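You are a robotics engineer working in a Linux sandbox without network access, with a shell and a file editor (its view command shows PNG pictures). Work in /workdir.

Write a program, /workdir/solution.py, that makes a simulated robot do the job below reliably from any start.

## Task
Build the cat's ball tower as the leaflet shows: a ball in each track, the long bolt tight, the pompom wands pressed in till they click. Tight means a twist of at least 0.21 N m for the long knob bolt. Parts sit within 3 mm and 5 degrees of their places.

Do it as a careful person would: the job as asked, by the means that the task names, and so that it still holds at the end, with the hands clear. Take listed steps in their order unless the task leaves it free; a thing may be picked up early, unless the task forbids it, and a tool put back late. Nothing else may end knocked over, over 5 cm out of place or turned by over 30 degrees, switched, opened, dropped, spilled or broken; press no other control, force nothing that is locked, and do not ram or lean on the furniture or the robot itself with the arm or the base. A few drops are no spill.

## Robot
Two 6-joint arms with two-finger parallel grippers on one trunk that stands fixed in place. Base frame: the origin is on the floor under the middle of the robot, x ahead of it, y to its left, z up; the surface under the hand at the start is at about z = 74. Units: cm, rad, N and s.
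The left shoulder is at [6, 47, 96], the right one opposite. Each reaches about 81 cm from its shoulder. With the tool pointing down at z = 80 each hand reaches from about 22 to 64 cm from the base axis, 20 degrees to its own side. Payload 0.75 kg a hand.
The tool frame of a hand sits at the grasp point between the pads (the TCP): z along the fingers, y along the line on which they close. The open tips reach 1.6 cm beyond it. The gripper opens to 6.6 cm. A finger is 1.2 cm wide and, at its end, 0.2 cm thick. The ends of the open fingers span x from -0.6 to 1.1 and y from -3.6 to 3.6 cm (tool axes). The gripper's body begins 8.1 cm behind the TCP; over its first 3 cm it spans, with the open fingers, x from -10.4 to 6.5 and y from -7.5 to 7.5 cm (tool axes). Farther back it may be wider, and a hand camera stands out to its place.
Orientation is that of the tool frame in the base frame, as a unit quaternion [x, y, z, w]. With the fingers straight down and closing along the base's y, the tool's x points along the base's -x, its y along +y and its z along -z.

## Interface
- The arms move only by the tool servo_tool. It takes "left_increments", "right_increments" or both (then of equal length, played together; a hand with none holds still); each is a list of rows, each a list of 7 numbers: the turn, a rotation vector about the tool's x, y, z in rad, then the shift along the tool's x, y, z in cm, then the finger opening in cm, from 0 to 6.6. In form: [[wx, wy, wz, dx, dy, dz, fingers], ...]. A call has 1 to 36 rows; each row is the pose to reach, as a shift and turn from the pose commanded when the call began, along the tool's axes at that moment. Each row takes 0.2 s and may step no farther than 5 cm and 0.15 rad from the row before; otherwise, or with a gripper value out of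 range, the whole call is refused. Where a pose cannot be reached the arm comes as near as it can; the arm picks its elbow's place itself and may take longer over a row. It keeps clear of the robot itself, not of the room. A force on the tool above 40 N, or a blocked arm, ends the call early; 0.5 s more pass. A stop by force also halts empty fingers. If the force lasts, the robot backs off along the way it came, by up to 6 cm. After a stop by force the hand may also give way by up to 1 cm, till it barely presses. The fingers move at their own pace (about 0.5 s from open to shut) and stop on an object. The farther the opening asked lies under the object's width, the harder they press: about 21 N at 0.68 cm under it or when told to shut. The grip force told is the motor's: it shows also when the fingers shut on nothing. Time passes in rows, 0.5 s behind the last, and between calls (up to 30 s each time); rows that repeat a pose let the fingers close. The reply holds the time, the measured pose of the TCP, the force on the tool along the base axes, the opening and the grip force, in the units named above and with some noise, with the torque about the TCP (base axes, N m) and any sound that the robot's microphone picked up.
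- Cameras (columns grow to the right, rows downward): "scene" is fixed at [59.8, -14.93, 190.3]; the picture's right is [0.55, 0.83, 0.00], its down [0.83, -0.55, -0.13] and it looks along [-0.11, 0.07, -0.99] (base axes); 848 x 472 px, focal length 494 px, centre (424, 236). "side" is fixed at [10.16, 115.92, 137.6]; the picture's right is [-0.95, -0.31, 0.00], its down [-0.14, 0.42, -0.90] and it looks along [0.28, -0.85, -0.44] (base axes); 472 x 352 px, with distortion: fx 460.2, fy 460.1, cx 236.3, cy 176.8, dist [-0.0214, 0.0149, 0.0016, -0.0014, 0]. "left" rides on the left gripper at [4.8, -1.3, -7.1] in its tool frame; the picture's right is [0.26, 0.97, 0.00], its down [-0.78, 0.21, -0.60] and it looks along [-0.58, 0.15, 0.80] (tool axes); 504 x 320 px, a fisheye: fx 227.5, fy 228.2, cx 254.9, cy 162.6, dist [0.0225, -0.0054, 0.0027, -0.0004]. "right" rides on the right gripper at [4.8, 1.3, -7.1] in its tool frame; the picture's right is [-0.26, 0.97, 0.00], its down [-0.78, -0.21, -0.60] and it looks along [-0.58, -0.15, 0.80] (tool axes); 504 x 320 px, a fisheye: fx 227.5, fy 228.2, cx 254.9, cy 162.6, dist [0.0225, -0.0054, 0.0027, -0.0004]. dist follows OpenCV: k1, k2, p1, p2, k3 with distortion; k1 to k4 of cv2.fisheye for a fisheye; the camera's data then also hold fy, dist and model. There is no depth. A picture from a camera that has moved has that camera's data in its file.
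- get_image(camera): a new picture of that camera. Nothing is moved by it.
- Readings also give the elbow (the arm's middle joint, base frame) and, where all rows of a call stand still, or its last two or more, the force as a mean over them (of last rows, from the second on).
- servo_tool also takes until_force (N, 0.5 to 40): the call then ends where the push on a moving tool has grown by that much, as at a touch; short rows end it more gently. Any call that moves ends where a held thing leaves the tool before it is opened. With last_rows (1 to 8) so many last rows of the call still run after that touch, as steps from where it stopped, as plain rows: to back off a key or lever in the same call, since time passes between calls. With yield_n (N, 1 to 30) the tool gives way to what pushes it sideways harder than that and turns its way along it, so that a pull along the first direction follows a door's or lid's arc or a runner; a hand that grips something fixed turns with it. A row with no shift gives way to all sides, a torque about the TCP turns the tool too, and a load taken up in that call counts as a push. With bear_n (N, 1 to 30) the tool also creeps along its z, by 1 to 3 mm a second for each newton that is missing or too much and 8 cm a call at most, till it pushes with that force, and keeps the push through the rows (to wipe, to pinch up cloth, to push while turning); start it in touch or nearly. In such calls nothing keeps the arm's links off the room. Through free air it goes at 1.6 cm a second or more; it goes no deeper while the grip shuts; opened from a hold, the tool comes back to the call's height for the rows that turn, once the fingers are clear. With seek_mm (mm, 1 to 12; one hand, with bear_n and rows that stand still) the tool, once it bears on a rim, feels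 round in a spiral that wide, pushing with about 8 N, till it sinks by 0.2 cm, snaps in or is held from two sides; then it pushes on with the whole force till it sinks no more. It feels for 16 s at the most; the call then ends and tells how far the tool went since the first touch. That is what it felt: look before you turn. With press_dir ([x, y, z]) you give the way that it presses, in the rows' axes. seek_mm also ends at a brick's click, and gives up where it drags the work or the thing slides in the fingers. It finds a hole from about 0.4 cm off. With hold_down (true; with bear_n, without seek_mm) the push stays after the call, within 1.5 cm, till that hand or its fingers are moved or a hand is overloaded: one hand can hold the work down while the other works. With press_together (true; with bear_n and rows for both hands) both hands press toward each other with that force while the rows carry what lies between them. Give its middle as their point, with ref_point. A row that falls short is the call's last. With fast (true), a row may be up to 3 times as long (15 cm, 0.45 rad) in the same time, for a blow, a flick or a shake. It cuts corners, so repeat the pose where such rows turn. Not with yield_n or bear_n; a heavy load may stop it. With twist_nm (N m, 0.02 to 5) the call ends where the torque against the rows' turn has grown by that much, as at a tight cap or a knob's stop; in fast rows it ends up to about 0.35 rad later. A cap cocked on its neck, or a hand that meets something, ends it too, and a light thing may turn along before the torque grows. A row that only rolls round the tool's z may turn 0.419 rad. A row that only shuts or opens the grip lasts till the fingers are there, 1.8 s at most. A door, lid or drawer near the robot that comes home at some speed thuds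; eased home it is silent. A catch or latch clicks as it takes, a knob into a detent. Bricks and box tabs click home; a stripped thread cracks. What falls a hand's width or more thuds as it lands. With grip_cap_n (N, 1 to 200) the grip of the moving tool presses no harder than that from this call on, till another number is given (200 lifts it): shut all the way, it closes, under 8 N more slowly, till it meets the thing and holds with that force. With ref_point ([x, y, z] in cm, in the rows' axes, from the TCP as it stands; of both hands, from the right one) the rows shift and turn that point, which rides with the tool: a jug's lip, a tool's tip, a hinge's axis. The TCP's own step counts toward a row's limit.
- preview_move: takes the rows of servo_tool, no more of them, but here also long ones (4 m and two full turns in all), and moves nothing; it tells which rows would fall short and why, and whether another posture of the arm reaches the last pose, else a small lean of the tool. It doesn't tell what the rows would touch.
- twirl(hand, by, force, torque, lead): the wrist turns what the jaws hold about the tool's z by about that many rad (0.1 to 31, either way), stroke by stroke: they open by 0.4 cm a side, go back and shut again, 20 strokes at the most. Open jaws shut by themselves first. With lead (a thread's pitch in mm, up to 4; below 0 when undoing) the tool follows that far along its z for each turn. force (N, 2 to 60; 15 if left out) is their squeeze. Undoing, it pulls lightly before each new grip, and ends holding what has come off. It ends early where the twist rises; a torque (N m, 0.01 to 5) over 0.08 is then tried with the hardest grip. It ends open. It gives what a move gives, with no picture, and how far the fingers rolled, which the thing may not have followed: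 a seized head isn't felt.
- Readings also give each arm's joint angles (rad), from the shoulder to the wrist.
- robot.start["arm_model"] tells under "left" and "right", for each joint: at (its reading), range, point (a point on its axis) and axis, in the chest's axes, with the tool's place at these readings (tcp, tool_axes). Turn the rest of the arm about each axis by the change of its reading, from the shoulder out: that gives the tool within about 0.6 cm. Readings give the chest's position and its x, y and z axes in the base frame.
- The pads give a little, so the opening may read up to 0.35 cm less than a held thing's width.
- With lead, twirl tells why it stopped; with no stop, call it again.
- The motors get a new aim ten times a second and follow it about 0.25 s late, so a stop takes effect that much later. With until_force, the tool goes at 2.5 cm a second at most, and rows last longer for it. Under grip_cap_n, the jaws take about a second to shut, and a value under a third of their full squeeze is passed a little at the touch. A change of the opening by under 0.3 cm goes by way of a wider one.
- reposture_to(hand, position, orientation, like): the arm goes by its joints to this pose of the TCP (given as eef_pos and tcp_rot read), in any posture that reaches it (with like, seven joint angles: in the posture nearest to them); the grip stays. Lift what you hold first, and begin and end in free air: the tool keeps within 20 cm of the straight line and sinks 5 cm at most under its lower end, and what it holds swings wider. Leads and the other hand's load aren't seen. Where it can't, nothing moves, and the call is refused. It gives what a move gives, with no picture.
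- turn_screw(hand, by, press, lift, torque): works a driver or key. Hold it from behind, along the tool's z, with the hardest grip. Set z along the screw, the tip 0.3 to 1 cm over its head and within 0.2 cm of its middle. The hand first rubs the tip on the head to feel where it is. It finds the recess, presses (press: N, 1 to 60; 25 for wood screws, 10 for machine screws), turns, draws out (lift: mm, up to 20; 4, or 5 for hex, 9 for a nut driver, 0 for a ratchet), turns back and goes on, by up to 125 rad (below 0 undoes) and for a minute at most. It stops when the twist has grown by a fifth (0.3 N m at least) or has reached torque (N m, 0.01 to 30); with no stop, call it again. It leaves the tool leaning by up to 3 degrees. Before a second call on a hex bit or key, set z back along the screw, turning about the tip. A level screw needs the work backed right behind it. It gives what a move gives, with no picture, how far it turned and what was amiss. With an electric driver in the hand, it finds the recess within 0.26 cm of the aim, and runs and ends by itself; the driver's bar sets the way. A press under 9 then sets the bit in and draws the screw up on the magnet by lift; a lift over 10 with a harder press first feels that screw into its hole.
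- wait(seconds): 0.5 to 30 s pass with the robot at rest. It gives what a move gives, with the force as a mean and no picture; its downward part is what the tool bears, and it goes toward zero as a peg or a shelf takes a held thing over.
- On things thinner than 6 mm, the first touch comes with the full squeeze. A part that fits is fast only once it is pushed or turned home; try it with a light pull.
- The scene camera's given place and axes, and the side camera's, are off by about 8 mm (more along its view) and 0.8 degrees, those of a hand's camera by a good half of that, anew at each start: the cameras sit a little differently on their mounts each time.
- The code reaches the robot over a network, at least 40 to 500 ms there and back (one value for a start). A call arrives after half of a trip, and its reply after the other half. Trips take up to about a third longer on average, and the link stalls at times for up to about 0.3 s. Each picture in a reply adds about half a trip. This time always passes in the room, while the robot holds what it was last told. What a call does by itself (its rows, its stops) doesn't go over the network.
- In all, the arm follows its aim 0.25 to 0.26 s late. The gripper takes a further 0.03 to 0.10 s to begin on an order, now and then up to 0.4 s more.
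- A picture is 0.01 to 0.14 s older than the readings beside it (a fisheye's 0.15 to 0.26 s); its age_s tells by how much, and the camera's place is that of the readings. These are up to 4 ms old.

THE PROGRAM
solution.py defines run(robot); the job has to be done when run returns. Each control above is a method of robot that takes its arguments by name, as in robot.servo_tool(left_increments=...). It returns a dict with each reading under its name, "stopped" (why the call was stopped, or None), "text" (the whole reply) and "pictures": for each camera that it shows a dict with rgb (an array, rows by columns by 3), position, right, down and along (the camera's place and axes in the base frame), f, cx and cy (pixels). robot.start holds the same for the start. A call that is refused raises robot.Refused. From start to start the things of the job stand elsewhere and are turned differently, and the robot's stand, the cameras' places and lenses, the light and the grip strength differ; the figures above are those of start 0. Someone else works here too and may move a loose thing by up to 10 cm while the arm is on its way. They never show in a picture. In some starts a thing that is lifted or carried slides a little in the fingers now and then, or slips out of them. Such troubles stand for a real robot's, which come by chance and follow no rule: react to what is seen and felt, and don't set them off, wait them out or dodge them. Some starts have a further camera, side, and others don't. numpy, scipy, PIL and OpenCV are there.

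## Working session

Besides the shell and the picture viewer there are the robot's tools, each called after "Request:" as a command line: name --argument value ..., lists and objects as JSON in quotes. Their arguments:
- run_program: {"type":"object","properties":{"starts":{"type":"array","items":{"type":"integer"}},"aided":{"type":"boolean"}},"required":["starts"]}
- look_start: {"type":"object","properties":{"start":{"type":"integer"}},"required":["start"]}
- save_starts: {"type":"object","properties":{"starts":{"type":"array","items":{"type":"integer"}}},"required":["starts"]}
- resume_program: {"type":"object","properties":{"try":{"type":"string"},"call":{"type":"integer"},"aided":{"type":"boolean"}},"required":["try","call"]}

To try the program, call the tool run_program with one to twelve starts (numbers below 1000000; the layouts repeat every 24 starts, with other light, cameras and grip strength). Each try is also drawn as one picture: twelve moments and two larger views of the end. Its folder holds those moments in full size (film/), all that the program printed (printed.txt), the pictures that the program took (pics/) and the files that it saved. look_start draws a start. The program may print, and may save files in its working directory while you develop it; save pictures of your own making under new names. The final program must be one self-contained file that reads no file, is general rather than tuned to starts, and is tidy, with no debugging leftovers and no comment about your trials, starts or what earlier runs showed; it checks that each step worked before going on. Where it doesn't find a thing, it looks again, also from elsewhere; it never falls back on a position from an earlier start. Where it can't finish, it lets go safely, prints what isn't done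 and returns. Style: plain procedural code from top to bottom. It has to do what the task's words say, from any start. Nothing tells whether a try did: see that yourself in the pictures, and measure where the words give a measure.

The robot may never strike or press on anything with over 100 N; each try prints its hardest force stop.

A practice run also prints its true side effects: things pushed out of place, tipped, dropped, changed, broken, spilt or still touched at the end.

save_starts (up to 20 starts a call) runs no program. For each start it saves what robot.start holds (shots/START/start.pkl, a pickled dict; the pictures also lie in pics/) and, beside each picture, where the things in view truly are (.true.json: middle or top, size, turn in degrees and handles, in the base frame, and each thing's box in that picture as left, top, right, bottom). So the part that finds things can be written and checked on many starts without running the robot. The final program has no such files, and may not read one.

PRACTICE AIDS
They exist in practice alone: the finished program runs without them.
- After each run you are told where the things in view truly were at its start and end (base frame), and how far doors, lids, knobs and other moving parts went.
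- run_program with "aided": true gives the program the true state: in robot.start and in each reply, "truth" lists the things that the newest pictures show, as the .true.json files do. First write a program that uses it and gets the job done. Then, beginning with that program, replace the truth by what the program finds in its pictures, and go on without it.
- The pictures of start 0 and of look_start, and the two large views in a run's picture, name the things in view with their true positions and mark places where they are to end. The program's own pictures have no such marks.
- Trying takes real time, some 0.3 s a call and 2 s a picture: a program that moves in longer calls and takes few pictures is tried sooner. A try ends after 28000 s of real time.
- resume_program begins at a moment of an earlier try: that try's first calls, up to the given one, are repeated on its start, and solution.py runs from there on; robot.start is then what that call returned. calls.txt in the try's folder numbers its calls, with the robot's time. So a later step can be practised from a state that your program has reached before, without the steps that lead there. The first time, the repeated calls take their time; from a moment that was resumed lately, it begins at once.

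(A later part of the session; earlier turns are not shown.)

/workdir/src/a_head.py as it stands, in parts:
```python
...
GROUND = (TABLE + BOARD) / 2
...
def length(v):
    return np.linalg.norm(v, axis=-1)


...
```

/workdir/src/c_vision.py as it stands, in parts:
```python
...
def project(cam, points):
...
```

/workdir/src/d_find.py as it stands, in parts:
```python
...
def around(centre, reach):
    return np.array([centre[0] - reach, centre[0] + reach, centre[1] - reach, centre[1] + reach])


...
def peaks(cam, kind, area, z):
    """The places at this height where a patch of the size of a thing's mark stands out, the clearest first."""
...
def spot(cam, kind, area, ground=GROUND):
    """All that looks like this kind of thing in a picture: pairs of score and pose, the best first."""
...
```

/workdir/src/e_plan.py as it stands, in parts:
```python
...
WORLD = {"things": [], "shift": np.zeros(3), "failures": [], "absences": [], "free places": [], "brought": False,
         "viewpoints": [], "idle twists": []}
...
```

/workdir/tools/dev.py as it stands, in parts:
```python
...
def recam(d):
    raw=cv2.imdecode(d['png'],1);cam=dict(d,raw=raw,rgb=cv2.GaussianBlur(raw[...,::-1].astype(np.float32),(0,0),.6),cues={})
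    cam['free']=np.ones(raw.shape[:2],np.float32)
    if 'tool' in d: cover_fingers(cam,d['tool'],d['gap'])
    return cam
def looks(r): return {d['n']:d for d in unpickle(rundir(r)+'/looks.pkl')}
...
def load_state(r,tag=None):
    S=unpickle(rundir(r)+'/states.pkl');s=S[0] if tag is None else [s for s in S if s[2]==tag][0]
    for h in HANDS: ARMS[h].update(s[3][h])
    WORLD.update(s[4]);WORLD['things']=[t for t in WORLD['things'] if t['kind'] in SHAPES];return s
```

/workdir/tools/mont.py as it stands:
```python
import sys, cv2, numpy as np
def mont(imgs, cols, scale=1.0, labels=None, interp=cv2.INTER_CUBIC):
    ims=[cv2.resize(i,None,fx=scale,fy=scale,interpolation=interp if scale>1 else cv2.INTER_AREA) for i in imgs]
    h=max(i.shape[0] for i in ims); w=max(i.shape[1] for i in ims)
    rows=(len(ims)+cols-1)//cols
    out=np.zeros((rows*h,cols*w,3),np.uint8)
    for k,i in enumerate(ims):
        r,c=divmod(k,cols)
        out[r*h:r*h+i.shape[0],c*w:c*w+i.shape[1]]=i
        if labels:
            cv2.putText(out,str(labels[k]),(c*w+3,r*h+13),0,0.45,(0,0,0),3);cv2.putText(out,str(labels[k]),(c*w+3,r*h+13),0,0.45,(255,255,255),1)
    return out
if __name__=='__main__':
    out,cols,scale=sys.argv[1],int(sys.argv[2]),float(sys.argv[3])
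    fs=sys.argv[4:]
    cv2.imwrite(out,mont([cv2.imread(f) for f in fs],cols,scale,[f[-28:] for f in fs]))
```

```bash
cd /workdir && grep -E "survey|pick " runs/021_start184/log.txt | cut -c1-200 | head -40; cat runs/021_start184/printed.txt | cut -c1-1500
```

```text
[4 8s] survey {'base': [], 'wide': [59], 'narrow': [85], 'roof': [92], 'ball': [91, 87, 83], 'wand': [93, 91, 91], 'bolt': [92], 'post': [93, 93, 93, 91, 89, 86, 78, 76, 74]} 14
[11 28s] survey {'base': [], 'wide': [59], 'narrow': [84], 'roof': [92], 'ball': [91, 86, 83], 'wand': [93, 92, 92], 'bolt': [92], 'post': [93, 93, 93, 91, 89, 86, 78, 76, 75]} 15
[15 41s] survey {'base': [], 'wide': [58], 'narrow': [85], 'roof': [92], 'ball': [91, 86, 84], 'wand': [93, 92, 91], 'bolt': [92], 'post': [93, 93, 93, 91, 89, 86, 78, 75, 74]} 2
[16 41s] survey {'base': [], 'wide': [58], 'narrow': [84], 'roof': [92], 'ball': [91, 87, 84], 'wand': [93, 92, 91], 'bolt': [92], 'post': [93, 93, 93, 91, 89, 86, 77, 76, 75]} 2
[16 41s] pick post right [40.93  2.06 76.91] 1.34 lean 23.0 z 0.8 
[52 94s] survey {'base': [], 'wide': [59], 'narrow': [85], 'roof': [92], 'ball': [91, 86, 82], 'wand': [93, 92, 91], 'bolt': [92], 'post': [93, 92, 91, 89, 86, 77, 74, 74]} 2
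[52 94s] pick post right [37.57  9.54 76.89] 1.29 lean 31.0 z 0.8 
[87 143s] survey {'base': [], 'wide': [59], 'narrow': [85], 'roof': [92], 'ball': [91, 87, 83], 'wand': [93, 92, 91], 'bolt': [92], 'post': [93, 92, 89, 86, 78, 74, 74]} 2
[87 143s] pick post right [40.05 -3.   76.91] 1.18 lean 23.0 z 0.8 
[121 190s] survey {'base': [], 'wide': [58], 'narrow': [85], 'roof': [92], 'ball': [91, 86, 84], 'wand': [93, 91, 91], 'bolt': [92], 'post': [93, 92, 85, 79, 74, 73]} 2
[121 190s] pick ball right [57.96  2.71 76.28] -1.75 lean 46.0 z 0.0 
[143 235s] survey {'base': [], 'wide': [58], 'narrow': [85], 'roof': [92], 'ball': [91, 84], 'wand': [93, 92, 91], 'bolt': [92], 'post': [93, 92, 86, 79, 75, 73]} 2
[144 235s] survey {'base': [], 'wide': [58], 'narrow': [85], 'roof': [92], 'ball': [91, 83], 'wand': [93, 92, 91], 'bolt': [92], 'post': [93, 93, 86, 78, 75, 72]} 2
[145 235s] survey {'base': [], 'wide': [58], 'narrow': [85], 'roof': [92], 'ball': [91, 84], 'wand': [93, 91, 91], 'bolt': [92], 'post': [93, 93, 86, 80, 74, 73]} 2
[145 235s] pick wide left [61.85 18.63 76.56] 5.15 lean 12.0 z -0.85 
[197 317s] survey {'base': [], 'wide': [], 'narrow': [85], 'roof': [92], 'ball': [91, 85], 'wand': [93, 92, 91], 'bolt': [93], 'post': [93, 92, 89, 80, 74, 74]} 2
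[197 317s] pick post right [ 41.91 -22.57  76.88] 1.76 lean 23.0 z 0.8 
[232 364s] survey {'base': [], 'wide': [], 'narrow': [84], 'roof': [92], 'ball': [91, 83], 'wand': [93, 91, 91], 'bolt': [92], 'post': [93, 92, 79, 75, 73]} 2
[232 364s] pick post right [39.58 -9.41 76.82] 1.52 lean 23.0 z 0.8 
[266 408s] survey {'base': [], 'wide': [], 'narrow': [85], 'roof': [92], 'ball': [91, 85], 'wand': [93, 92, 92], 'bolt': [92], 'post': [93, 92, 75, 72]} 2
[266 408s] pick post right [ 48.78 -56.14  76.83] 1.85 lean 23.0 z 0.8 
[270 422s] survey {'base': [], 'wide': [], 'narrow': [85], 'roof': [92], 'ball': [91, 84], 'wand': [93, 91, 91], 'bolt': [92], 'post': [93, 93, 76, 74]} 2
[270 422s] pick post left [46.63 33.67 76.93] 6.17 lean 12.0 z 1.1 
[325 508s] survey {'base': [], 'wide': [], 'narrow': [84], 'roof': [92], 'ball': [91, 85], 'wand': [93, 91, 91], 'bolt': [92], 'post': [93, 75, 75]} 2
[325 508s] pick ball left [54.09 27.7  76.26] -1.18 lean 0.0 z 0.0 
[360 580s] survey {'base': [], 'wide': [], 'narrow': [84], 'roof': [92], 'ball': [85], 'wand': [93, 92, 91], 'bolt': [92], 'post': [93, 75, 74]} 2
[361 580s] survey {'base': [], 'wide': [], 'narrow': [85], 'roof': [92], 'ball': [85], 'wand': [93, 92, 91], 'bolt': [92], 'post': [92, 75, 74]} 2
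[361 580s] pick narrow right [ 62.   -52.57  76.47] 0.17 lean 0.0 z -0.85 
[395 638s] survey {'base': [], 'wide': [], 'narrow': [], 'roof': [93], 'ball': [84], 'wand': [93, 92, 91], 'bolt': [92], 'post': [92, 76, 74]} 2
[395 638s] pick post left [42.94 33.03 76.92] 5.85 lean 12.0 z 1.1 
[444 717s] survey {'base': [], 'wide': [], 'narrow': [], 'roof': [93], 'ball': [85], 'wand': [93, 92, 91], 'bolt': [92], 'post': [75, 72]} 2
[444 717s] pick post left [35.63 18.41 76.86] 5.77 lean 12.0 z 1.1 
[495 800s] survey {'base': [], 'wide': [], 'narrow': [], 'roof': [93], 'ball': [85], 'wand': [93, 92, 90], 'bolt': [92], 'post': [73]} 2
[495 800s] pick post left [46.94 25.37 76.81] 5.61 lean 12.0 z 1.1 
[500 811s] survey {'base': [], 'wide': [], 'narrow': [], 'roof': [93], 'ball': [84], 'wand': [93, 92, 91], 'bolt': [92], 'post': [74]} 2
[500 811s] pick post right [ 41.59 -50.79  76.82] 7.56 lean 12.0 z 0.8 
[505 824s] survey {'base': [], 'wide': [], 'narrow': [], 'roof': [93], 'ball': [84], 'wand': [93, 92, 91], 'bolt': [92], 'post': [76]} 2
[505 824s] pick post left [46.92 25.34 76.81] 11.83 lean 12.0 z 0.8 
[520 851s] survey {'base': [], 'wide': [], 'narrow': [], 'roof': [93], 'ball': [84], 'wand': [93, 92, 92], 'bolt': [92], 'post': [75]} 2
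[520 851s] pick post left [46.39 24.65 76.81] 18.04 lean 12.0 z 1.1 
Not done, as the roof does not sit in its place. Still to be fitted: 1 x roof, 3 x wand, 1 x bolt.
14 15
```

```bash
cd /workdir && cat tools/dev.py | head -80; cat tools/show.py; python3 tools/show.py 2 4 021_184:0,148@390,250,150,110
```

```text
import sys; sys.path.insert(0,'/workdir/tools')
import pickle,glob,os,json,time
for f in sorted(glob.glob('/workdir/src/[a-w]_*.py')): exec(compile(open(f).read(),f,'exec'))
from mont import mont
np.set_printoptions(precision=2,suppress=True,linewidth=200)
def draw(cam,items,s=1.0,mask=True,text=None):
    im=np.clip(cam['rgb'][...,::-1],0,255).astype(np.uint8).copy()
    if mask:
        e=cv2.morphologyEx((cam['free']>.5).astype(np.uint8),cv2.MORPH_GRADIENT,np.ones((2,2),np.uint8))>0; im[e]=(255,80,0)
    im=cv2.resize(im,None,fx=s,fy=s,interpolation=cv2.INTER_CUBIC)
    for T,model in items:
        for e in edges_for(cam,T,model):
            for u in project(cam,apply(T,e[0])):
                if np.abs(u).max()<3000: cv2.circle(im,tuple(np.round((u+.5)*s-.5).astype(int)),int(s>1.9),(255,0,255) if e[3] in('white','teal','bright') else (0,255,0),-1)
    if text: cv2.putText(im,text,(3,im.shape[0]-6),0,.45,(255,255,255),1)
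    return im
def unpickle(f):
    out=[]
    if not os.path.exists(f): return out
    with open(f,'rb') as F:
        while True:
            try: out.append(pickle.load(F))
            except Exception: return out
def rundir(r): return r if os.path.isdir(r) else sorted(glob.glob('/workdir/runs/'+r.replace('_','_start')))[0]
def recam(d):
    raw=cv2.imdecode(d['png'],1);cam=dict(d,raw=raw,rgb=cv2.GaussianBlur(raw[...,::-1].astype(np.float32),(0,0),.6),cues={})
    cam['free']=np.ones(raw.shape[:2],np.float32)
    if 'tool' in d: cover_fingers(cam,d['tool'],d['gap'])
    return cam
def looks(r): return {d['n']:d for d in unpickle(rundir(r)+'/looks.pkl')}
ARMS['left']['shoulder']=np.array([6.01,46.99,96.01]);ARMS['right']['shoulder']=np.array([6.01,-47.01,96.01])
def note(*a,**k): pass
keep_fit=keep_look=note_part=note
def set_built(b):
    WORLD['things']=[];WORLD['tower']=np.eye(4)
    for k,p in b: add_to_tower(k,p)
def frames(r):
    """per look: (n, look dict, list of fits, log text after it)"""
    import re
    L=looks(r);F=unpickle(rundir(r)+'/fits.pkl');parts=re.split(r'\] look (\d+) ',open(rundir(r)+'/log.txt').read());txt=dict(zip(map(int,parts[1::2]),parts[2::2]))
    return [(n,L[n],[f[1:] for f in F if f[0]==n],txt.get(n,'')) for n in L]
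def load_state(r,tag=None):
    S=unpickle(rundir(r)+'/states.pkl');s=S[0] if tag is None else [s for s in S if s[2]==tag][0]
    for h in HANDS: ARMS[h].update(s[3][h])
    WORLD.update(s[4]);WORLD['things']=[t for t in WORLD['things'] if t['kind'] in SHAPES];return s
"""python3 tools/show.py cols scale run:n,n,n [run:n ...]  -> v/a.png with the fits drawn (scale<0: no overlay); crop with run:n@x,y,w,h"""
from dev import *
cols,sc=int(sys.argv[1]),float(sys.argv[2]);ims=[]
def set_built(b):
    WORLD['things']=[];WORLD['tower']=np.eye(4)
    for k,p in b: add_to_tower(k,p)
for a in sys.argv[3:]:
    r,ns=a.split(':');ns,*crop=ns.split('@');L=looks(r);F=unpickle(rundir(r)+'/fits.pkl')
    for n in eval('['+ns+']'):
        cam=recam(L[n]);items=[]
        for m,kind,T,q,prior,built in F:
            if m==n and T is not None and sc>0:
                if kind=='tower': set_built(built);items.append((T,tower_outline))
                else: items.append((T,part_model(kind)))
        s=abs(sc);im=draw(cam,items,s,mask=False)
        if crop: x,y,w,h=[int(v*s) for v in eval(crop[0])];im=np.ascontiguousarray(im[y:y+h,x:x+w])
        if not crop and L[n]['hand'] not in HANDS and any(L[k]['hand'] in HANDS for k in eval('['+ns+']')): im=cv2.resize(im,(int(504*s),int(320*s)),interpolation=cv2.INTER_AREA)
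        cv2.putText(im,f'{r}:{n}',(3,im.shape[0]-6),0,.45,(255,255,255),1);ims.append(im)
cv2.imwrite('/workdir/v/a.png',mont(ims,cols))Traceback (most recent call last):
  File "/workdir/tools/show.py", line 10, in <module>
    cam=recam(L[n]);items=[]
              ~^^^
KeyError: 0
```

View /workdir/v/a.png

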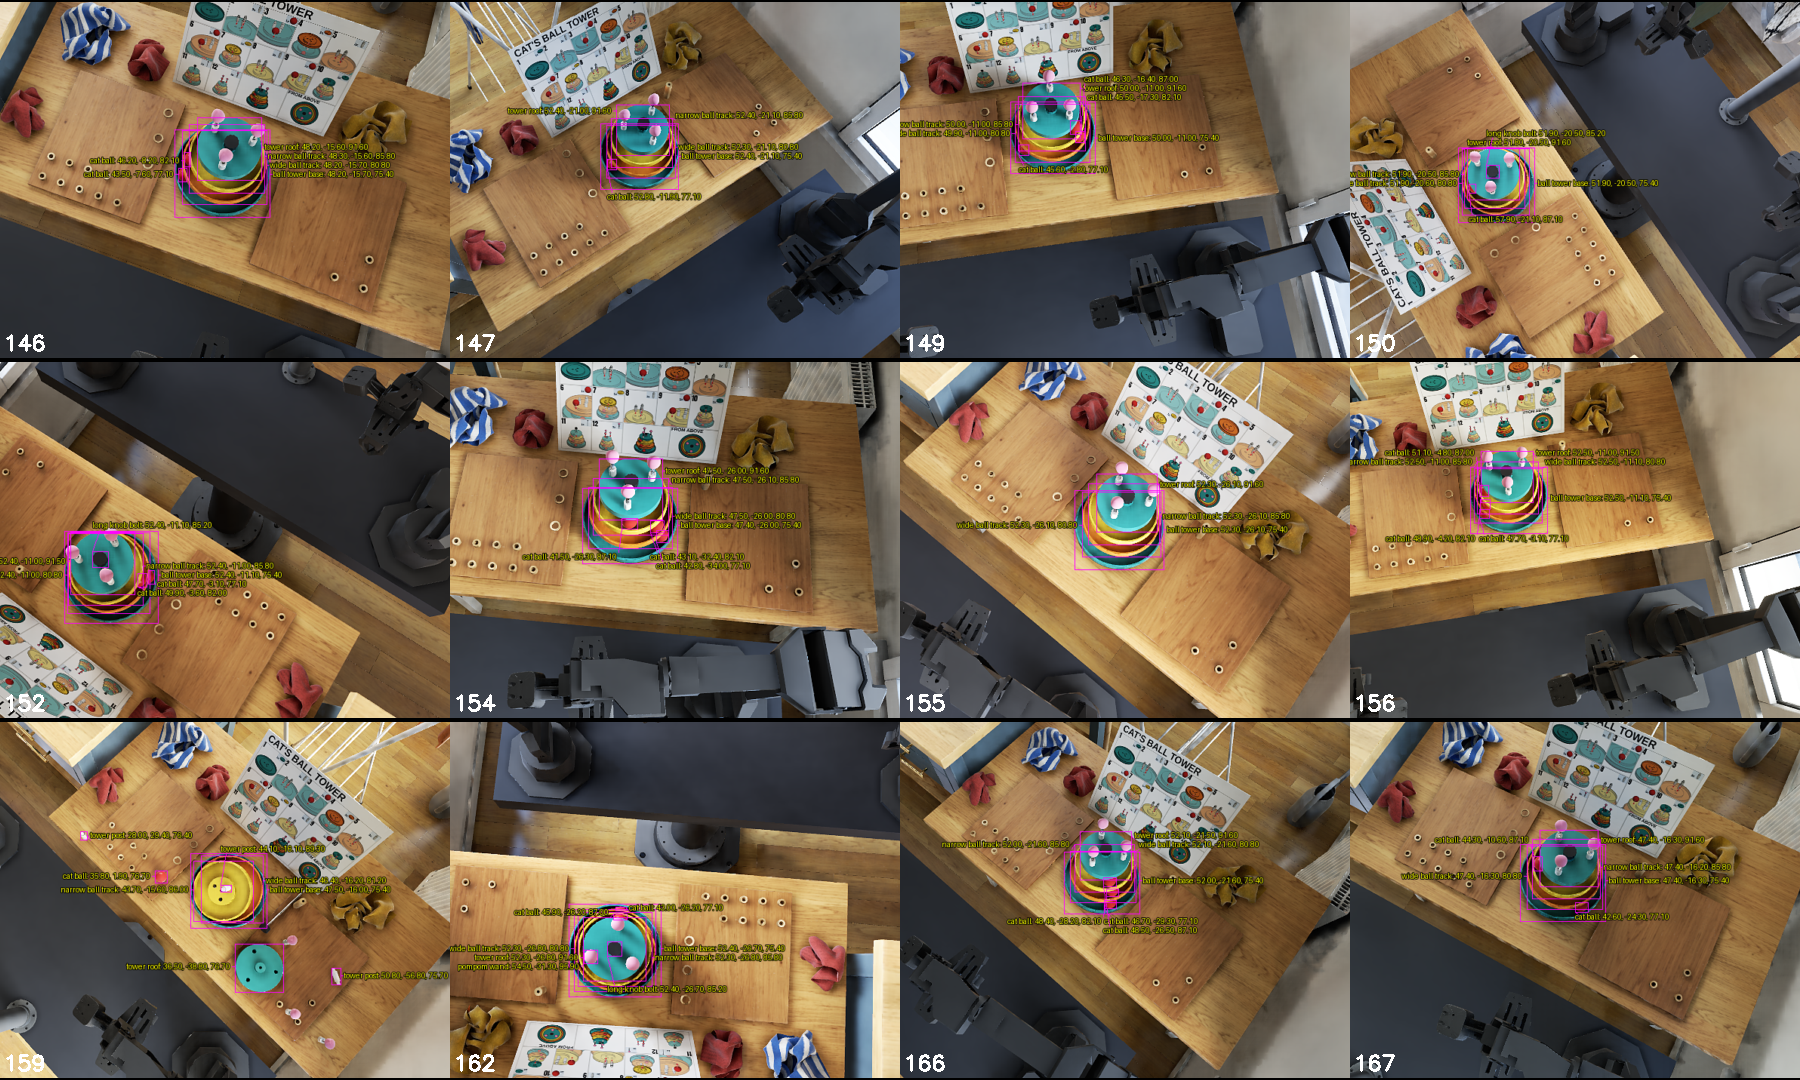

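```bash
cd /workdir && cat src/c_vision.py
```

```text
# ---------------------------------------------------------------- cameras

def project(cam, points):
    x, y, z = np.moveaxis((np.asarray(points, float) - cam["T"][:3, 3]) @ cam["T"][:3, :3], -1, 0)
    if cam["model"] == "fisheye":
        r = np.maximum(np.hypot(x, y), 1e-9)
        t = np.arctan2(r, z)
        k, s = cam["dist"], np.minimum(t * t, 3.0)
        scale = t * (1 + s * (k[0] + s * (k[1] + s * (k[2] + s * k[3])))) / r
        a, b = x * scale, y * scale
    else:
        a, b = x / np.maximum(z, 1e-3), y / np.maximum(z, 1e-3)
        if cam["model"] == "radial":
            k1, k2, p1, p2, k3 = cam["dist"]
            s = a * a + b * b
            g = 1 + s * (k1 + s * (k2 + s * k3))
            a, b = a * g + 2 * p1 * a * b + p2 * (s + 2 * a * a), b * g + p1 * (s + 2 * b * b) + 2 * p2 * a * b
    K = cam["K"]
    return np.stack([K[0, 0] * a + K[0, 2], K[1, 1] * b + K[1, 2]], -1)


def ray(cam, pixel):
    undistort = cv2.fisheye.undistortPoints if cam["model"] == "fisheye" else cv2.undistortPoints
    a, b = undistort(np.array([[pixel]], float), cam["K"], cam["dist"])[0, 0]
    return cam["T"][:3, :3] @ unit([a, b, 1.0])


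def at_height(cam, pixel, z):
    eye, way = cam["T"][:3, 3], ray(cam, pixel)
    return eye + way * (z - eye[2]) / min(way[2], -1e-3)


def camera(picture):
    axes = np.array([picture["right"], picture["down"], picture["along"]], float).T
    K = np.array([[picture["f"], 0, picture["cx"]], [0, picture.get("fy", picture["f"]), picture["cy"]], [0, 0, 1]], float)
    rgb = np.asarray(picture["rgb"]).astype(np.float32)
    return {"T": pose(picture["position"], Rotation.from_matrix(axes).as_matrix()), "K": K,
            "dist": np.array(picture.get("dist", np.zeros(5)), float), "model": picture.get("model"),
            "rgb": cv2.GaussianBlur(rgb, (0, 0), 0.6), "free": np.ones(rgb.shape[:2], np.float32), "cues": {}}


def sample(image, pixels):
    pixels = np.asarray(pixels, np.float32)
    flat = pixels.reshape(-1, pixels.shape[-2], 2)
    values = cv2.remap(image, flat[..., 0], flat[..., 1], cv2.INTER_LINEAR)
    return values.reshape(pixels.shape[:-1] + image.shape[2:])


def cue(cam, name):
    """A picture that is higher on one kind of surface than beside it, by about 1 or more."""
    if name not in cam["cues"]:
        r, g, b = np.moveaxis(cam["rgb"], -1, 0)
        total = r + g + b + 25
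        if name == "teal":
            value = np.clip((g - r) / total, -0.1, 0.2) / 0.12
        elif name == "orange":
            value = np.maximum(1.5 * r - g - 0.5 * b - 1.5 * np.maximum(r + b - 2.5 * g, 0), 0) / total ** 0.5 / 1.6
        elif name == "yellow":
            value = (2 * g - b - r) / total / 0.1
        elif name == "red":
            value = np.maximum(r - g - 1.5 * np.maximum(g - b, 0), 0) / total / 0.15
        elif name == "pink":
            value = np.minimum(r - g, 1.5 * (b - g) + 0.3 * (r - g)) / total / 0.1
        elif name == "white":
            value = np.minimum(np.minimum(r, g), b) / (total + 40) / 0.07
        elif name == "steel":
            value = (cam["rgb"].min(2) + 10) / (cam["rgb"].max(2) + 30) / 0.2
        elif name == "dark":
            value = -np.log(cam["rgb"].max(2) + 40) / 0.45
        elif name == "bright":
            value = np.log(total) / 0.15
        else:
            value = 0 * total
        cam["cues"][name] = value.astype(np.float32)
    return cam["cues"][name]


# ---------------------------------------------------------------- outlines
# An outline is a list of edges (points, tangents, outward directions, cue, farthest search in cm).

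COLOURS = {"base": "teal", "wide": "orange", "narrow": "yellow", "roof": "teal"}


def circle(centre, radius, count, cue_name, reach):
    out = level(np.arange(count) * 2 * np.pi / count)
    return np.asarray(centre) + radius * out, np.cross(UP, out), out, cue_name, reach


def sphere_edge(centre, radius, eye, cue_name):
    distance = length(eye - centre)
    toward = (eye - centre) / distance
    out = level(np.arange(32) * np.pi / 16) @ swing(UP, toward).T
    sine = min(radius / distance, 0.99)
    return centre + radius * (sine * toward + np.sqrt(1 - sine ** 2) * out), np.cross(toward, out), out, cue_name, radius


def pierces(eye, points, cylinder, before=np.inf):
    """Which sight lines through the points meet the cylinder, up to so many times the point's distance."""
    radius, bottom, top = cylinder
    way = points - eye
    a = np.maximum((way[:, :2] ** 2).sum(1), 1e-12)
    b = way[:, :2] @ eye[:2]
    square = b * b - a * (eye[:2] @ eye[:2] - radius ** 2)
    root = np.sqrt(np.maximum(square, 0))
    rise = np.where(np.abs(way[:, 2]) < 1e-9, 1e-9, way[:, 2])
    ends = np.sort([(bottom - eye[2]) / rise, (top - eye[2]) / rise], 0)
    enter = np.maximum(np.maximum((-b - root) / a, ends[0]), 0)
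    return (square > 0) & (enter < np.minimum(np.minimum((-b + root) / a, ends[1]), before))


def only(edge, keep):
    return edge[0][keep], edge[1][keep], edge[2][keep], edge[3], edge[4]


def cylinder_edges(cylinder, others, eye, cue_name):
    """One of a part's cylinders: its share of the part's contour, and its edges inside that contour."""
    radius, bottom, top = cylinder
    count = 96 if radius > 3 else 28
    out = level(np.arange(count) * 2 * np.pi / count)
    side_seen = out @ eye > radius
    pieces = []
    for z, sign in ((top, 1), (bottom, -1)):
        end_seen = sign * (eye[2] - z) > 0
        rim = out[side_seen | end_seen]
        pieces.append((radius * rim + z * UP, np.cross(UP, rim), rim + sign * UP, (side_seen & end_seen)[side_seen | end_seen]))
    if length(eye[:2]) > radius:
        count = int(min(24, max(2, (top - bottom) / (0.6 if radius > 3 else 0.15))))
        heights = bottom + (top - bottom) * (np.arange(count)[:, None] + 0.5) / count
        for sign in (-1, 1):
            limb = np.tile(level(bearing(eye) + sign * np.arccos(radius / length(eye[:2]))), (count, 1))
            pieces.append((radius * limb + heights * UP, np.tile(UP, (count, 1)), limb, np.zeros(count, bool)))
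    points, tangents, outward, inner = (np.concatenate(part) for part in zip(*pieces))
    seen = np.ones(len(points), bool)
    for other in others:
        if other is not cylinder:
            seen &= ~pierces(eye, points, other, 0.999)
            inner |= pierces(eye, points, other)
    return [only((points, tangents, outward, cue_name, min(radius, 1.5)), seen & ~inner),
            only((points, tangents, outward, "any", 0.12), seen & inner)]


def hole_places(kind):
    return level(np.arange(3) * 2 * np.pi / 3) * (-WAND_RING if kind == "roof" else POST_RING)


def outline(kind, eye, holes=()):
    """The edges that a part shows to an eye, both in the part's own frame."""
    shape = SHAPES[kind]
    if kind == "ball":
        return [sphere_edge(np.zeros(3), BALL, eye, "red")]
    if kind == "post":
        return [edge for cylinder in shape for edge in cylinder_edges(cylinder, shape, eye, "white")]
    if kind == "wand":
        pompom = sphere_edge(POMPOM_HEIGHT * UP, POMPOM, eye, "pink")
        return [edge for cylinder in shape[:2] for edge in cylinder_edges(cylinder, shape, eye, "white")] + [pompom]
    if kind == "bolt":
        return [cylinder_edges(cylinder, shape, eye, name)[0] for cylinder, name in zip(shape, ("steel", "dark"))]
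    if kind == "shaft":
        return [cylinder_edges(cylinder, SHAPES["bolt"], eye, "steel")[0] for cylinder in shape]
    if kind == "thread":
        return cylinder_edges(shape[0], SHAPES["bolt"], eye, "steel")[:1] + outline("bolt", eye)
    if kind == "knob":
        return cylinder_edges(shape[0], [], eye, "dark")
    if kind == "tube":
        return cylinder_edges(shape[0], [], eye, "bright") + [circle(0 * UP, 0.38, 10, "dark", 0.4)]
    if kind == "cup":
        return [circle(0 * UP, shape[0][0], 32, "bright", 0.4), circle(0 * UP, 0.5, 24, "dark", 0.4)]
    radius, bottom, _ = shape[0]
    edges = cylinder_edges((radius, bottom + BEVEL, -BEVEL), shape[1:], eye, COLOURS[kind])[:1]
    if kind == "roof":
        radius, _, top = shape[1]
        edges += [circle(top * UP, radius, 28, "bright", 0.5), circle((top - 0.05) * UP, 0.38, 10, "dark", 0.4)]
    else:
        points, tangents, outward, *rest = circle(0 * UP, radius - RIM, 48, "bright", 0.2)
        edges += [circle(0 * UP, HUB[kind], 64, "bright", 0.8), circle(-0.05 * UP, 0.38, 10, "dark", 0.4),
                  (points, tangents, -outward, *rest)]
    return edges + [circle(hole_places(kind)[i] - 0.05 * UP, 0.52, 12, "dark", 0.5) for i in holes]


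def in_picture(cam, T, edge):
    """An edge's pixels, its outward normals there and the pixels per cm."""
    pixels = project(cam, apply(T, edge[0]))
    along = unit(project(cam, apply(T, edge[0] + 0.01 * edge[1])) - pixels)
    sight = edge[0] - apply(inverse(T), cam["T"][:3, 3])
    across = unit(np.cross(edge[1], sight))
    across *= np.sign((across * edge[2]).sum(1))[:, None]
    normals = np.stack([along[:, 1], -along[:, 0]], 1)
    scale = ((project(cam, apply(T, edge[0] + 0.01 * across)) - pixels) * normals).sum(1) / 0.01
    return pixels, normals * np.sign(scale)[:, None], np.abs(scale)


def edges_for(cam, T, model):
    return [edge for edge in model(apply(inverse(T), cam["T"][:3, 3])) if len(edge[0])]


def match(cam, T, model, shifts, width):
    """How well the outline sits on the picture, from -1 to 1, for each of these shifts of the part."""
    total, seen, count = 0.0, 0.0, 0
    for edge in edges_for(cam, T, model):
        if edge[3] == "any":
            continue
        if len(shifts) > 200:
            edge = only(edge, slice(None, None, 2))
        _, normals, scale = in_picture(cam, T, edge)
        offset = normals * np.clip(scale * min(width, 0.6 * edge[4]), 1.3, 7)[:, None]
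        pixels = project(cam, apply(T, edge[0]) + shifts[:, None])
        image = cue(cam, edge[3])
        free = (sample(cam["free"], pixels + offset) > 0.99) & (sample(cam["free"], pixels - offset) > 0.99)
        total = total + (free * np.clip(sample(image, pixels - offset) - sample(image, pixels + offset), -1, 1)).sum(1)
        seen = seen + free.sum(1)
        count += len(normals)
    return total / (seen + 0.1 * count + 1e-9)


def grid(span, step, heights=(0.0,)):
    line = np.arange(-round(span / step), round(span / step) + 1) * step
    return np.stack(np.meshgrid(line, line, heights), -1).reshape(-1, 3)


def search(cam, T, model, span, step, heights=(0.0,)):
    shifts = grid(span, step, heights)
    return shifted(T, shifts[match(cam, T, model, shifts, step).argmax()])


def edge_strength(cam, pixels, normals):
    """How steeply the colour changes along these normals, and how surely, from 0 to 1, an edge runs across them."""
    if "slopes" not in cam["cues"]:
        gamma = cam.get("gamma", 1.0)
        light = 140 / gamma * (cam["rgb"] / 140) ** gamma
        colour = cv2.GaussianBlur(light, (0, 0), 0.6) @ np.float32([[0.33, 1.2, 0.4], [0.33, -1.2, 0.4], [0.33, 0, -0.8]])
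        cam["cues"]["slopes"] = [cv2.Scharr(colour, cv2.CV_32F, *order, scale=1 / 32) for order in ((1, 0), (0, 1))]
    across, down = (sample(image, pixels) for image in cam["cues"]["slopes"])
    x, y = normals[..., :1], normals[..., 1:]
    steep = length(across * x + down * y)
    return steep, np.clip((1.2 * steep - 1.5 * length(down * x - across * y)) / (steep + 1.5), 0, 1)


def agreement(cam, T, model, shifts):
    """Like match, but only for exact hits, and whatever the colours on either side of the edges are."""
    total, seen = 0.0, 10.0
    for edge in edges_for(cam, T, model):
        pixels = project(cam, apply(T, edge[0]) + shifts[:, None])
        steep, straight = edge_strength(cam, pixels, in_picture(cam, T, edge)[1])
        free = sample(cam["free"], pixels) > 0.99
        total, seen = total + (free * straight * steep / (steep + 5)).sum(1), seen + free.sum(1)
    return total / seen


def find_edges(cam, T, model, reach, lenience):
    """For each outline point in view: the point, the pixel where its edge is, the normal and the edge's clearness.

    An edge that runs the right way but lacks the expected colours counts as much as the lenience says.
    """
    found = []
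    steps = np.arange(-reach - 1.5, reach + 1.51, 0.5)
    for edge in edges_for(cam, T, model):
        if edge[3] == "any" and not lenience:
            continue
        pixels, normals, scale = in_picture(cam, T, edge)
        line = pixels[:, None] + normals[:, None] * steps[:, None]
        inner, outer = line - 1.5 * normals[:, None], line + 1.5 * normals[:, None]
        free = (sample(cam["free"], inner) > 0.99) & (sample(cam["free"], outer) > 0.99)
        steep, straight = edge_strength(cam, line, normals[:, None])
        steep = ndimage.gaussian_filter1d(steep, 0.8, axis=1)
        image = cue(cam, edge[3])
        coloured = np.clip((sample(image, inner) - sample(image, outer)) * 2 - 0.3, 0, 1)
        clearness = straight * np.maximum(coloured, lenience) if lenience else coloured
        clearness = clearness * free * (steep == ndimage.maximum_filter1d(steep, 7, axis=1))
        clearness *= np.abs(steps) <= np.clip(scale * edge[4], 1.5, reach)[:, None]
        best = (clearness * (steep + 1) ** 0.2 * (1 - 0.35 * (steps / reach) ** 2))[:, 1:-1].argmax(1) + 1
        rows = np.arange(len(best))
        before, top, after = (steep[rows, best + k] for k in (-1, 0, 1))
        between_steps = np.clip(0.25 * (after - before) / np.maximum(2 * top - before - after, 1e-6), -0.25, 0.25)
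        hit = line[rows, best] + normals * between_steps[:, None]
        expected = np.full(len(rows), 0.5 if edge[3] == "any" else 1.0)
        found.append([part[free[:, len(steps) // 2]] for part in (edge[0], hit, normals, clearness[rows, best], expected)])
    return [np.concatenate(part) for part in zip(*found)]


def fit(cam, T, model, spread, prior=None, reaches=(8, 5, 3, 2), lenience=0.7):
    """Pulls a part's pose onto its edges in a picture. Gives the pose and the share of edges met.

    The spread says how far the pose may stray from the prior: six deviations, or the inverse of their covariance.
    """
    prior = T if prior is None else prior
    stiffness = np.diag(1 / np.asarray(spread, float) ** 2) if np.ndim(spread) == 1 else spread
    for reach in reaches:
        points, hits, normals, clearness, expected = find_edges(cam, T, model, reach, lenience)
        if len(points) < 8:
            return T, 0.0
        for softness in (2.0, 1.3, 1.0, 1.0):
            world = apply(T, points)
            pixels = project(cam, world)
            miss = ((pixels - hits) * normals).sum(1)
            slope = ((project(cam, world + 0.01 * np.eye(3)[:, None]) - pixels) * normals).sum(2).T / 0.01
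            jacobian = np.hstack([slope, np.cross(world - T[:3, 3], slope)])
            weight = clearness / (1 + (miss / ((0.4 + 0.25 * reach) * softness)) ** 2) ** 2 / (0.5 * reach) ** 2
            pull = stiffness @ step_to(prior, T) + jacobian.T @ (weight * miss)
            T = nudged(T, -np.linalg.solve(stiffness + jacobian.T @ (weight[:, None] * jacobian), pull))
    met = np.minimum(clearness * (1 + lenience), 1) * (np.abs(miss) < 1.2)
    return T, float(met.sum() / (expected.sum() + 3))


def best_of(*fits):
    return max(fits, key=lambda pair: pair[1])


def turn_to_holes(cam, T, kind):
    """Turns a disc's pose about its axis, by 60 degrees at most, onto the holes in the picture."""
    angles = np.arange(-60, 60, 2) * DEG
    patch = np.vstack([0 * UP, 0.3 * level(np.arange(6) * np.pi / 3)])
    places = (hole_places(kind)[:, None] + patch).reshape(-1, 3)
    pixels = project(cam, apply(T, np.array([places @ rot_z(a).T for a in angles])))
    dark, free = sample(cue(cam, "dark"), pixels), sample(cam["free"], pixels) > 0.99
    if not free.any():
        return T, 0.0
    score = ((dark - np.median(dark[free])) * free).mean(1)
    return T @ pose(R=rot_z(angles[score.argmax()])), float(score.max())


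def fit_disc(cam, guess, kind, span):
    """A bare disc's pose from a rough guess."""
    def rings(eye):
        return outline(kind, eye)

    spread, best = [3, 3, 1.5, 5 * DEG, 5 * DEG, 1], (guess, 0.0)
    for step, height in ((0.5, 0), (1.0, 0), (0.5, -3), (0.5, 3)):
        if best[1] < 0.7:
            rough = search(cam, guess, rings, span + abs(height) / 2, step, height + step * np.array([-2, 0, 2]))
            T, darkness = turn_to_holes(cam, fit(cam, rough, rings, spread, reaches=(10, 6, 4, 3))[0], kind)
            T, quality = fit(cam, T, lambda eye: outline(kind, eye, range(3)), spread, reaches=(4, 2, 2))
            best = best_of(best, (T, quality * (darkness > 0.25)))
    return best


# ---------------------------------------------------------------- the fingers in the hand's camera

def nominal_mount(hand):
    side = 1 if hand == "right" else -1
    axes = np.array([[-0.2559 * side, 0.9667, 0], [-0.7756, -0.2053 * side, -0.5969], [-0.577, -0.1528 * side, 0.8023]])
    return pose([4.83, 1.29 * side, -7.07], Rotation.from_matrix(axes.T).as_matrix())


def finger_edges(gap):
    corners = [((-2.16, 0.55, -3.76), (-0.25, 0.02, 1.6), (-1, -1, 0), 16),
               ((-0.25, 0.02, 1.6), (0.75, 0.02, 1.6), (0, -1, 1), 6),
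               ((0.75, 0.2, 1.6), (1.64, 2.05, -2.76), (1, 1, 0), 12)]
    edges = []
    for side in (-1, 1):
        for start, end, outward, count in corners:
            mirror, way = np.array([1, side, 1]), np.subtract(end, start)
            points = start + way * np.linspace(0, 1, count + 2)[1:-1, None] + [0, gap / 2, 0]
            edges.append((points * mirror, np.tile(unit(way) * mirror, (count, 1)),
                          np.tile(outward * mirror, (count, 1)), "dark", 0.5))
    return edges


def find_mount(cam, hand, gap):
    """Where the camera really sits on the hand, from where it sees the fingers."""
    cam = dict(cam, T=nominal_mount(hand))
    edges = finger_edges(gap)
    T = search(cam, np.eye(4), lambda eye: edges, 1.5, 0.15, np.arange(-1.5, 1.81, 0.15))
    return inverse(fit(cam, T, lambda eye: edges, [1, 1, 1] + [0.3 * DEG] * 3)[0]) @ cam["T"]


def cover(cam, points, margin=2):
    """Marks as hidden what lies behind the convex hull of these points."""
    hull = cv2.convexHull(np.round(np.clip(project(cam, points), -3000, 3000)).astype(np.int32))
    cv2.fillConvexPoly(cam["free"], hull, 0.0)
    if margin:
        cv2.polylines(cam["free"], [hull], True, 0.0, 2 * margin)


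def cover_spheres(cam, spheres, margin):
    eye = cam["T"][:3, 3]
    for *centre, radius in spheres:
        if unit(centre - eye) @ cam["T"][:3, 2] > 0.2:
            cover(cam, sphere_edge(np.array(centre), radius + margin, eye, "")[0], 0)


def cover_part(cam, kind, T, margin=2):
    for radius, bottom, top in SHAPES[kind]:
        heights = np.linspace(bottom, top, 2 + int((top - bottom) / 3.5))
        rings = [apply(T, circle(z * UP, radius, 48, "", 0)[0]) for z in heights]
        for lower, upper in zip(rings, rings[1:]):
            cover(cam, np.vstack([lower, upper]), margin)


def cover_arm(cam, hand, margin):
    tool, gap = ARMS[hand]["tool"], ARMS[hand]["gap"]
    cover_spheres(cam, np.vstack([placed(tool, hand_spheres(gap)), link_spheres(hand, tool)]), margin)


def cover_fingers(cam, tool, gap):
    for side in (-1, 1):
        rings = [[(x, side * (gap / 2 + y), z) for x in np.linspace(x0, x1, 4) for y in np.linspace(y0, y1, 3)]
                 for z, x0, x1, y0, y1 in FINGER]
        for near, far in zip(rings, rings[1:]):
            cover(cam, apply(tool, near + far), 1)
    rows, columns = np.indices(cam["free"].shape)
    cam["free"][np.hypot(columns - cam["K"][0, 2], rows - cam["K"][1, 2]) > 1.085 * cam["K"][0, 0]] = 0


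def look(robot, hand):
    arm = ARMS[hand]
    cam = camera(listen(robot.get_image(camera=hand))["pictures"][hand])
    arm["tool"] = pose(arm["tool"][:3, 3], arm["tilt"] @ (cam["T"] @ inverse(nominal_mount(hand)))[:3, :3])
    cam["T"] = arm["tool"] @ arm["mount"]
    cover_fingers(cam, arm["tool"], arm["gap"])
    keep_look(cam, hand)  # dev
    return cam


def level_hand(hand, cam, T):
    """Corrects a hand's tilt, and its picture's, by a disc in it that lies level. Gives that disc's corrected pose."""
    arm, turn = ARMS[hand], swing(T[:3, 2], UP)
    T = inverse(cam["T"]) @ T
    arm["tilt"] = turn @ arm["tilt"]
    for name in ("tool", "command"):
        arm[name] = pose(arm[name][:3, 3], turn @ arm[name][:3, :3])
    cam["T"] = arm["tool"] @ arm["mount"]
    note("  tilt", hand, rotvec(arm["tilt"]) / DEG)  # dev
    return cam["T"] @ T
```

```bash
cd /workdir && cat > tools/t.py <<'E'
from dev import *
L=looks('021_184');print([n for n in L if L[n]['hand']=='scene'])
s=load_state('021_184',12)
print(WORLD['area'],WORLD['middle'],WORLD['shift'],WORLD['table ends'])
ims=[]
for n in (1,148):
    cam=recam(L[n])
    p=project(cam,np.array([[38.6,-22.3,76.4]]))[0];print(p)
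    x,y=p.astype(int)
    ims.append(cv2.resize(cam['raw'][y-40:y+40,x-60:x+60],None,fx=6,fy=6,interpolation=cv2.INTER_CUBIC))
    ps=peaks(cam,'post',WORLD['area'],GROUND+2.3)
    print(len(ps),[ (k,p) for k,p in enumerate(ps) if length(p[:2]-[38.6,-22.3])<6])
    print([(round(s,2),T[:3,3],round(T[2,2],1)) for s,T in spot(cam,'post',WORLD['area'])][:14])
    print('local',[(round(s,2),T[:3,3],round(T[2,2],1)) for s,T in spot(cam,'post',around([38.6,-22.3],8))])
cv2.imwrite('/workdir/v/a.png',mont(ims,2))
E
python3 tools/t.py
```

```text
[1, 2, 5, 7, 8, 17, 27, 36, 42, 43, 44, 60, 69, 78, 80, 95, 107, 108, 118, 133, 148, 150, 152, 157, 162, 164, 166, 168, 170, 172, 176, 178, 181, 183, 193, 199, 200]
[ 31.2  76.2 -80.5  41.5] [ 58.37 -16.36  76.86] [-1.28 -0.46  0.  ] [[[-143.02 -217.13    0.  ]
  [ 256.98  -86.13  250.  ]]

 [[  46.98   42.87    0.  ]
  [ 256.98  182.87   89.  ]]]
[464.66 317.63]
127 [(15, array([ 43.45, -22.75,  76.75])), (41, array([ 39.2 , -22.5 ,  76.75])), (52, array([ 35.45, -23.5 ,  76.75])), (58, array([ 35.45, -19.75,  76.75])), (120, array([ 43.2 , -19.  ,  76.75]))]
[(np.float64(0.94), array([47.55, 33.08, 76.94]), np.float64(1.0)), (np.float64(0.93), array([41.34,  1.77, 76.91]), np.float64(1.0)), (np.float64(0.93), array([43.76, 32.43, 76.93]), np.float64(1.0)), (np.float64(0.91), array([38.3 ,  9.28, 76.9 ]), np.float64(1.0)), (np.float64(0.9), array([40.96, -3.44, 76.91]), np.float64(1.0)), (np.float64(0.87), array([ 43.47, -22.76,  76.89]), np.float64(1.0)), (np.float64(0.86), array([ 61.66, -69.75,  76.81]), np.float64(1.0)), (np.float64(0.8), array([40.67, -9.88, 76.83]), np.float64(1.0)), (np.float64(0.77), array([36.8 , 18.55, 76.86]), np.float64(1.0)), (np.float64(0.76), array([ 46.27, -50.91,  76.88]), np.float64(1.0)), (np.float64(0.73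), array([ 49.71, -56.73,  76.83]), np.float64(1.0)), (np.float64(0.73), array([ 39.22, -50.25,  76.87]), np.float64(1.0)), (np.float64(0.71), array([48.07, 25.52, 76.8 ]), np.float64(1.0)), (np.float64(0.69), array([ 46.78, -53.21,  76.84]), np.float64(1.0))]
local [(np.float64(0.87), array([ 43.47, -22.76,  76.89]), np.float64(1.0)), (np.float64(0.75), array([ 39.14, -22.38,  76.86]), np.float64(1.0)), (np.float64(0.38), array([ 35.27, -29.89,  76.8 ]), np.float64(1.0)), (np.float64(0.31), array([ 47.  , -20.33,  75.25]), np.float64(-0.0)), (np.float64(0.28), array([ 35.56, -17.79,  75.24]), np.float64(-0.0)), (np.float64(0.28), array([ 35.65, -13.63,  75.25]), np.float64(-0.0)), (np.float64(0.27), array([ 35.58, -22.75,  75.25]), np.float64(0.0)), (np.float64(0.21), array([ 46.36, -16.71,  75.25]), np.float64(0.0)), (np.float64(0.19), array([ 42.4 , -27.73,  75.25]), np.float64(0.0))]
[464.12 310.36]
126 [(38, array([ 37.95, -23.  ,  76.75])), (55, array([ 34.2 , -24.  ,  76.75])), (61, array([ 34.2 , -20.25,  76.75]))]
[(np.float64(0.85), array([ 60.4 , -70.25,  76.81]), np.float64(1.0)), (np.float64(0.81), array([ 63.03, -16.8 ,  76.88]), np.float64(1.0)), (np.float64(0.76), array([ 45.  , -51.38,  76.88]), np.float64(1.0)), (np.float64(0.74), array([ 54.35, -24.75,  76.8 ]), np.float64(1.0)), (np.float64(0.73), array([ 37.93, -50.71,  76.87]), np.float64(1.0)), (np.float64(0.69), array([ 45.49, -53.67,  76.84]), np.float64(1.0)), (np.float64(0.66), array([ 58.98, -14.54,  76.84]), np.float64(1.0)), (np.float64(0.56), array([ 51.54, -19.72,  75.21]), np.float64(0.0)), (np.float64(0.55), array([ 37.92, -53.01,  76.79]), np.float64(1.0)), (np.float64(0.51), array([ 49.14, -22.26,  76.78]), np.float64(1.0)), (np.float64(0.48), array([64.96, -8.19, 75.23]), np.float64(0.0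)), (np.float64(0.48), array([ 76.19, -37.42,  76.81]), np.float64(1.0)), (np.float64(0.47), array([76.49, 33.13, 75.27]), np.float64(0.0)), (np.float64(0.47), array([ 76.24, -31.73,  75.24]), np.float64(-0.0))]
local [(np.float64(0.8), array([ 37.86, -22.86,  76.87]), np.float64(1.0)), (np.float64(0.36), array([ 34.05, -29.22,  76.8 ]), np.float64(1.0)), (np.float64(0.29), array([ 34.17, -25.21,  76.8 ]), np.float64(1.0)), (np.float64(0.29), array([ 45.21, -18.61,  75.24]), np.float64(0.0)), (np.float64(0.27), array([ 34.27, -18.17,  75.25]), np.float64(0.0)), (np.float64(0.25), array([ 46.4 , -22.4 ,  75.25]), np.float64(-0.0)), (np.float64(0.24), array([ 45.1 , -16.1 ,  75.25]), np.float64(0.0)), (np.float64(0.24), array([ 34.32, -16.06,  75.24]), np.float64(0.0)), (np.float64(0.18), array([ 41.17, -28.17,  75.26]), np.float64(-0.0))]
```

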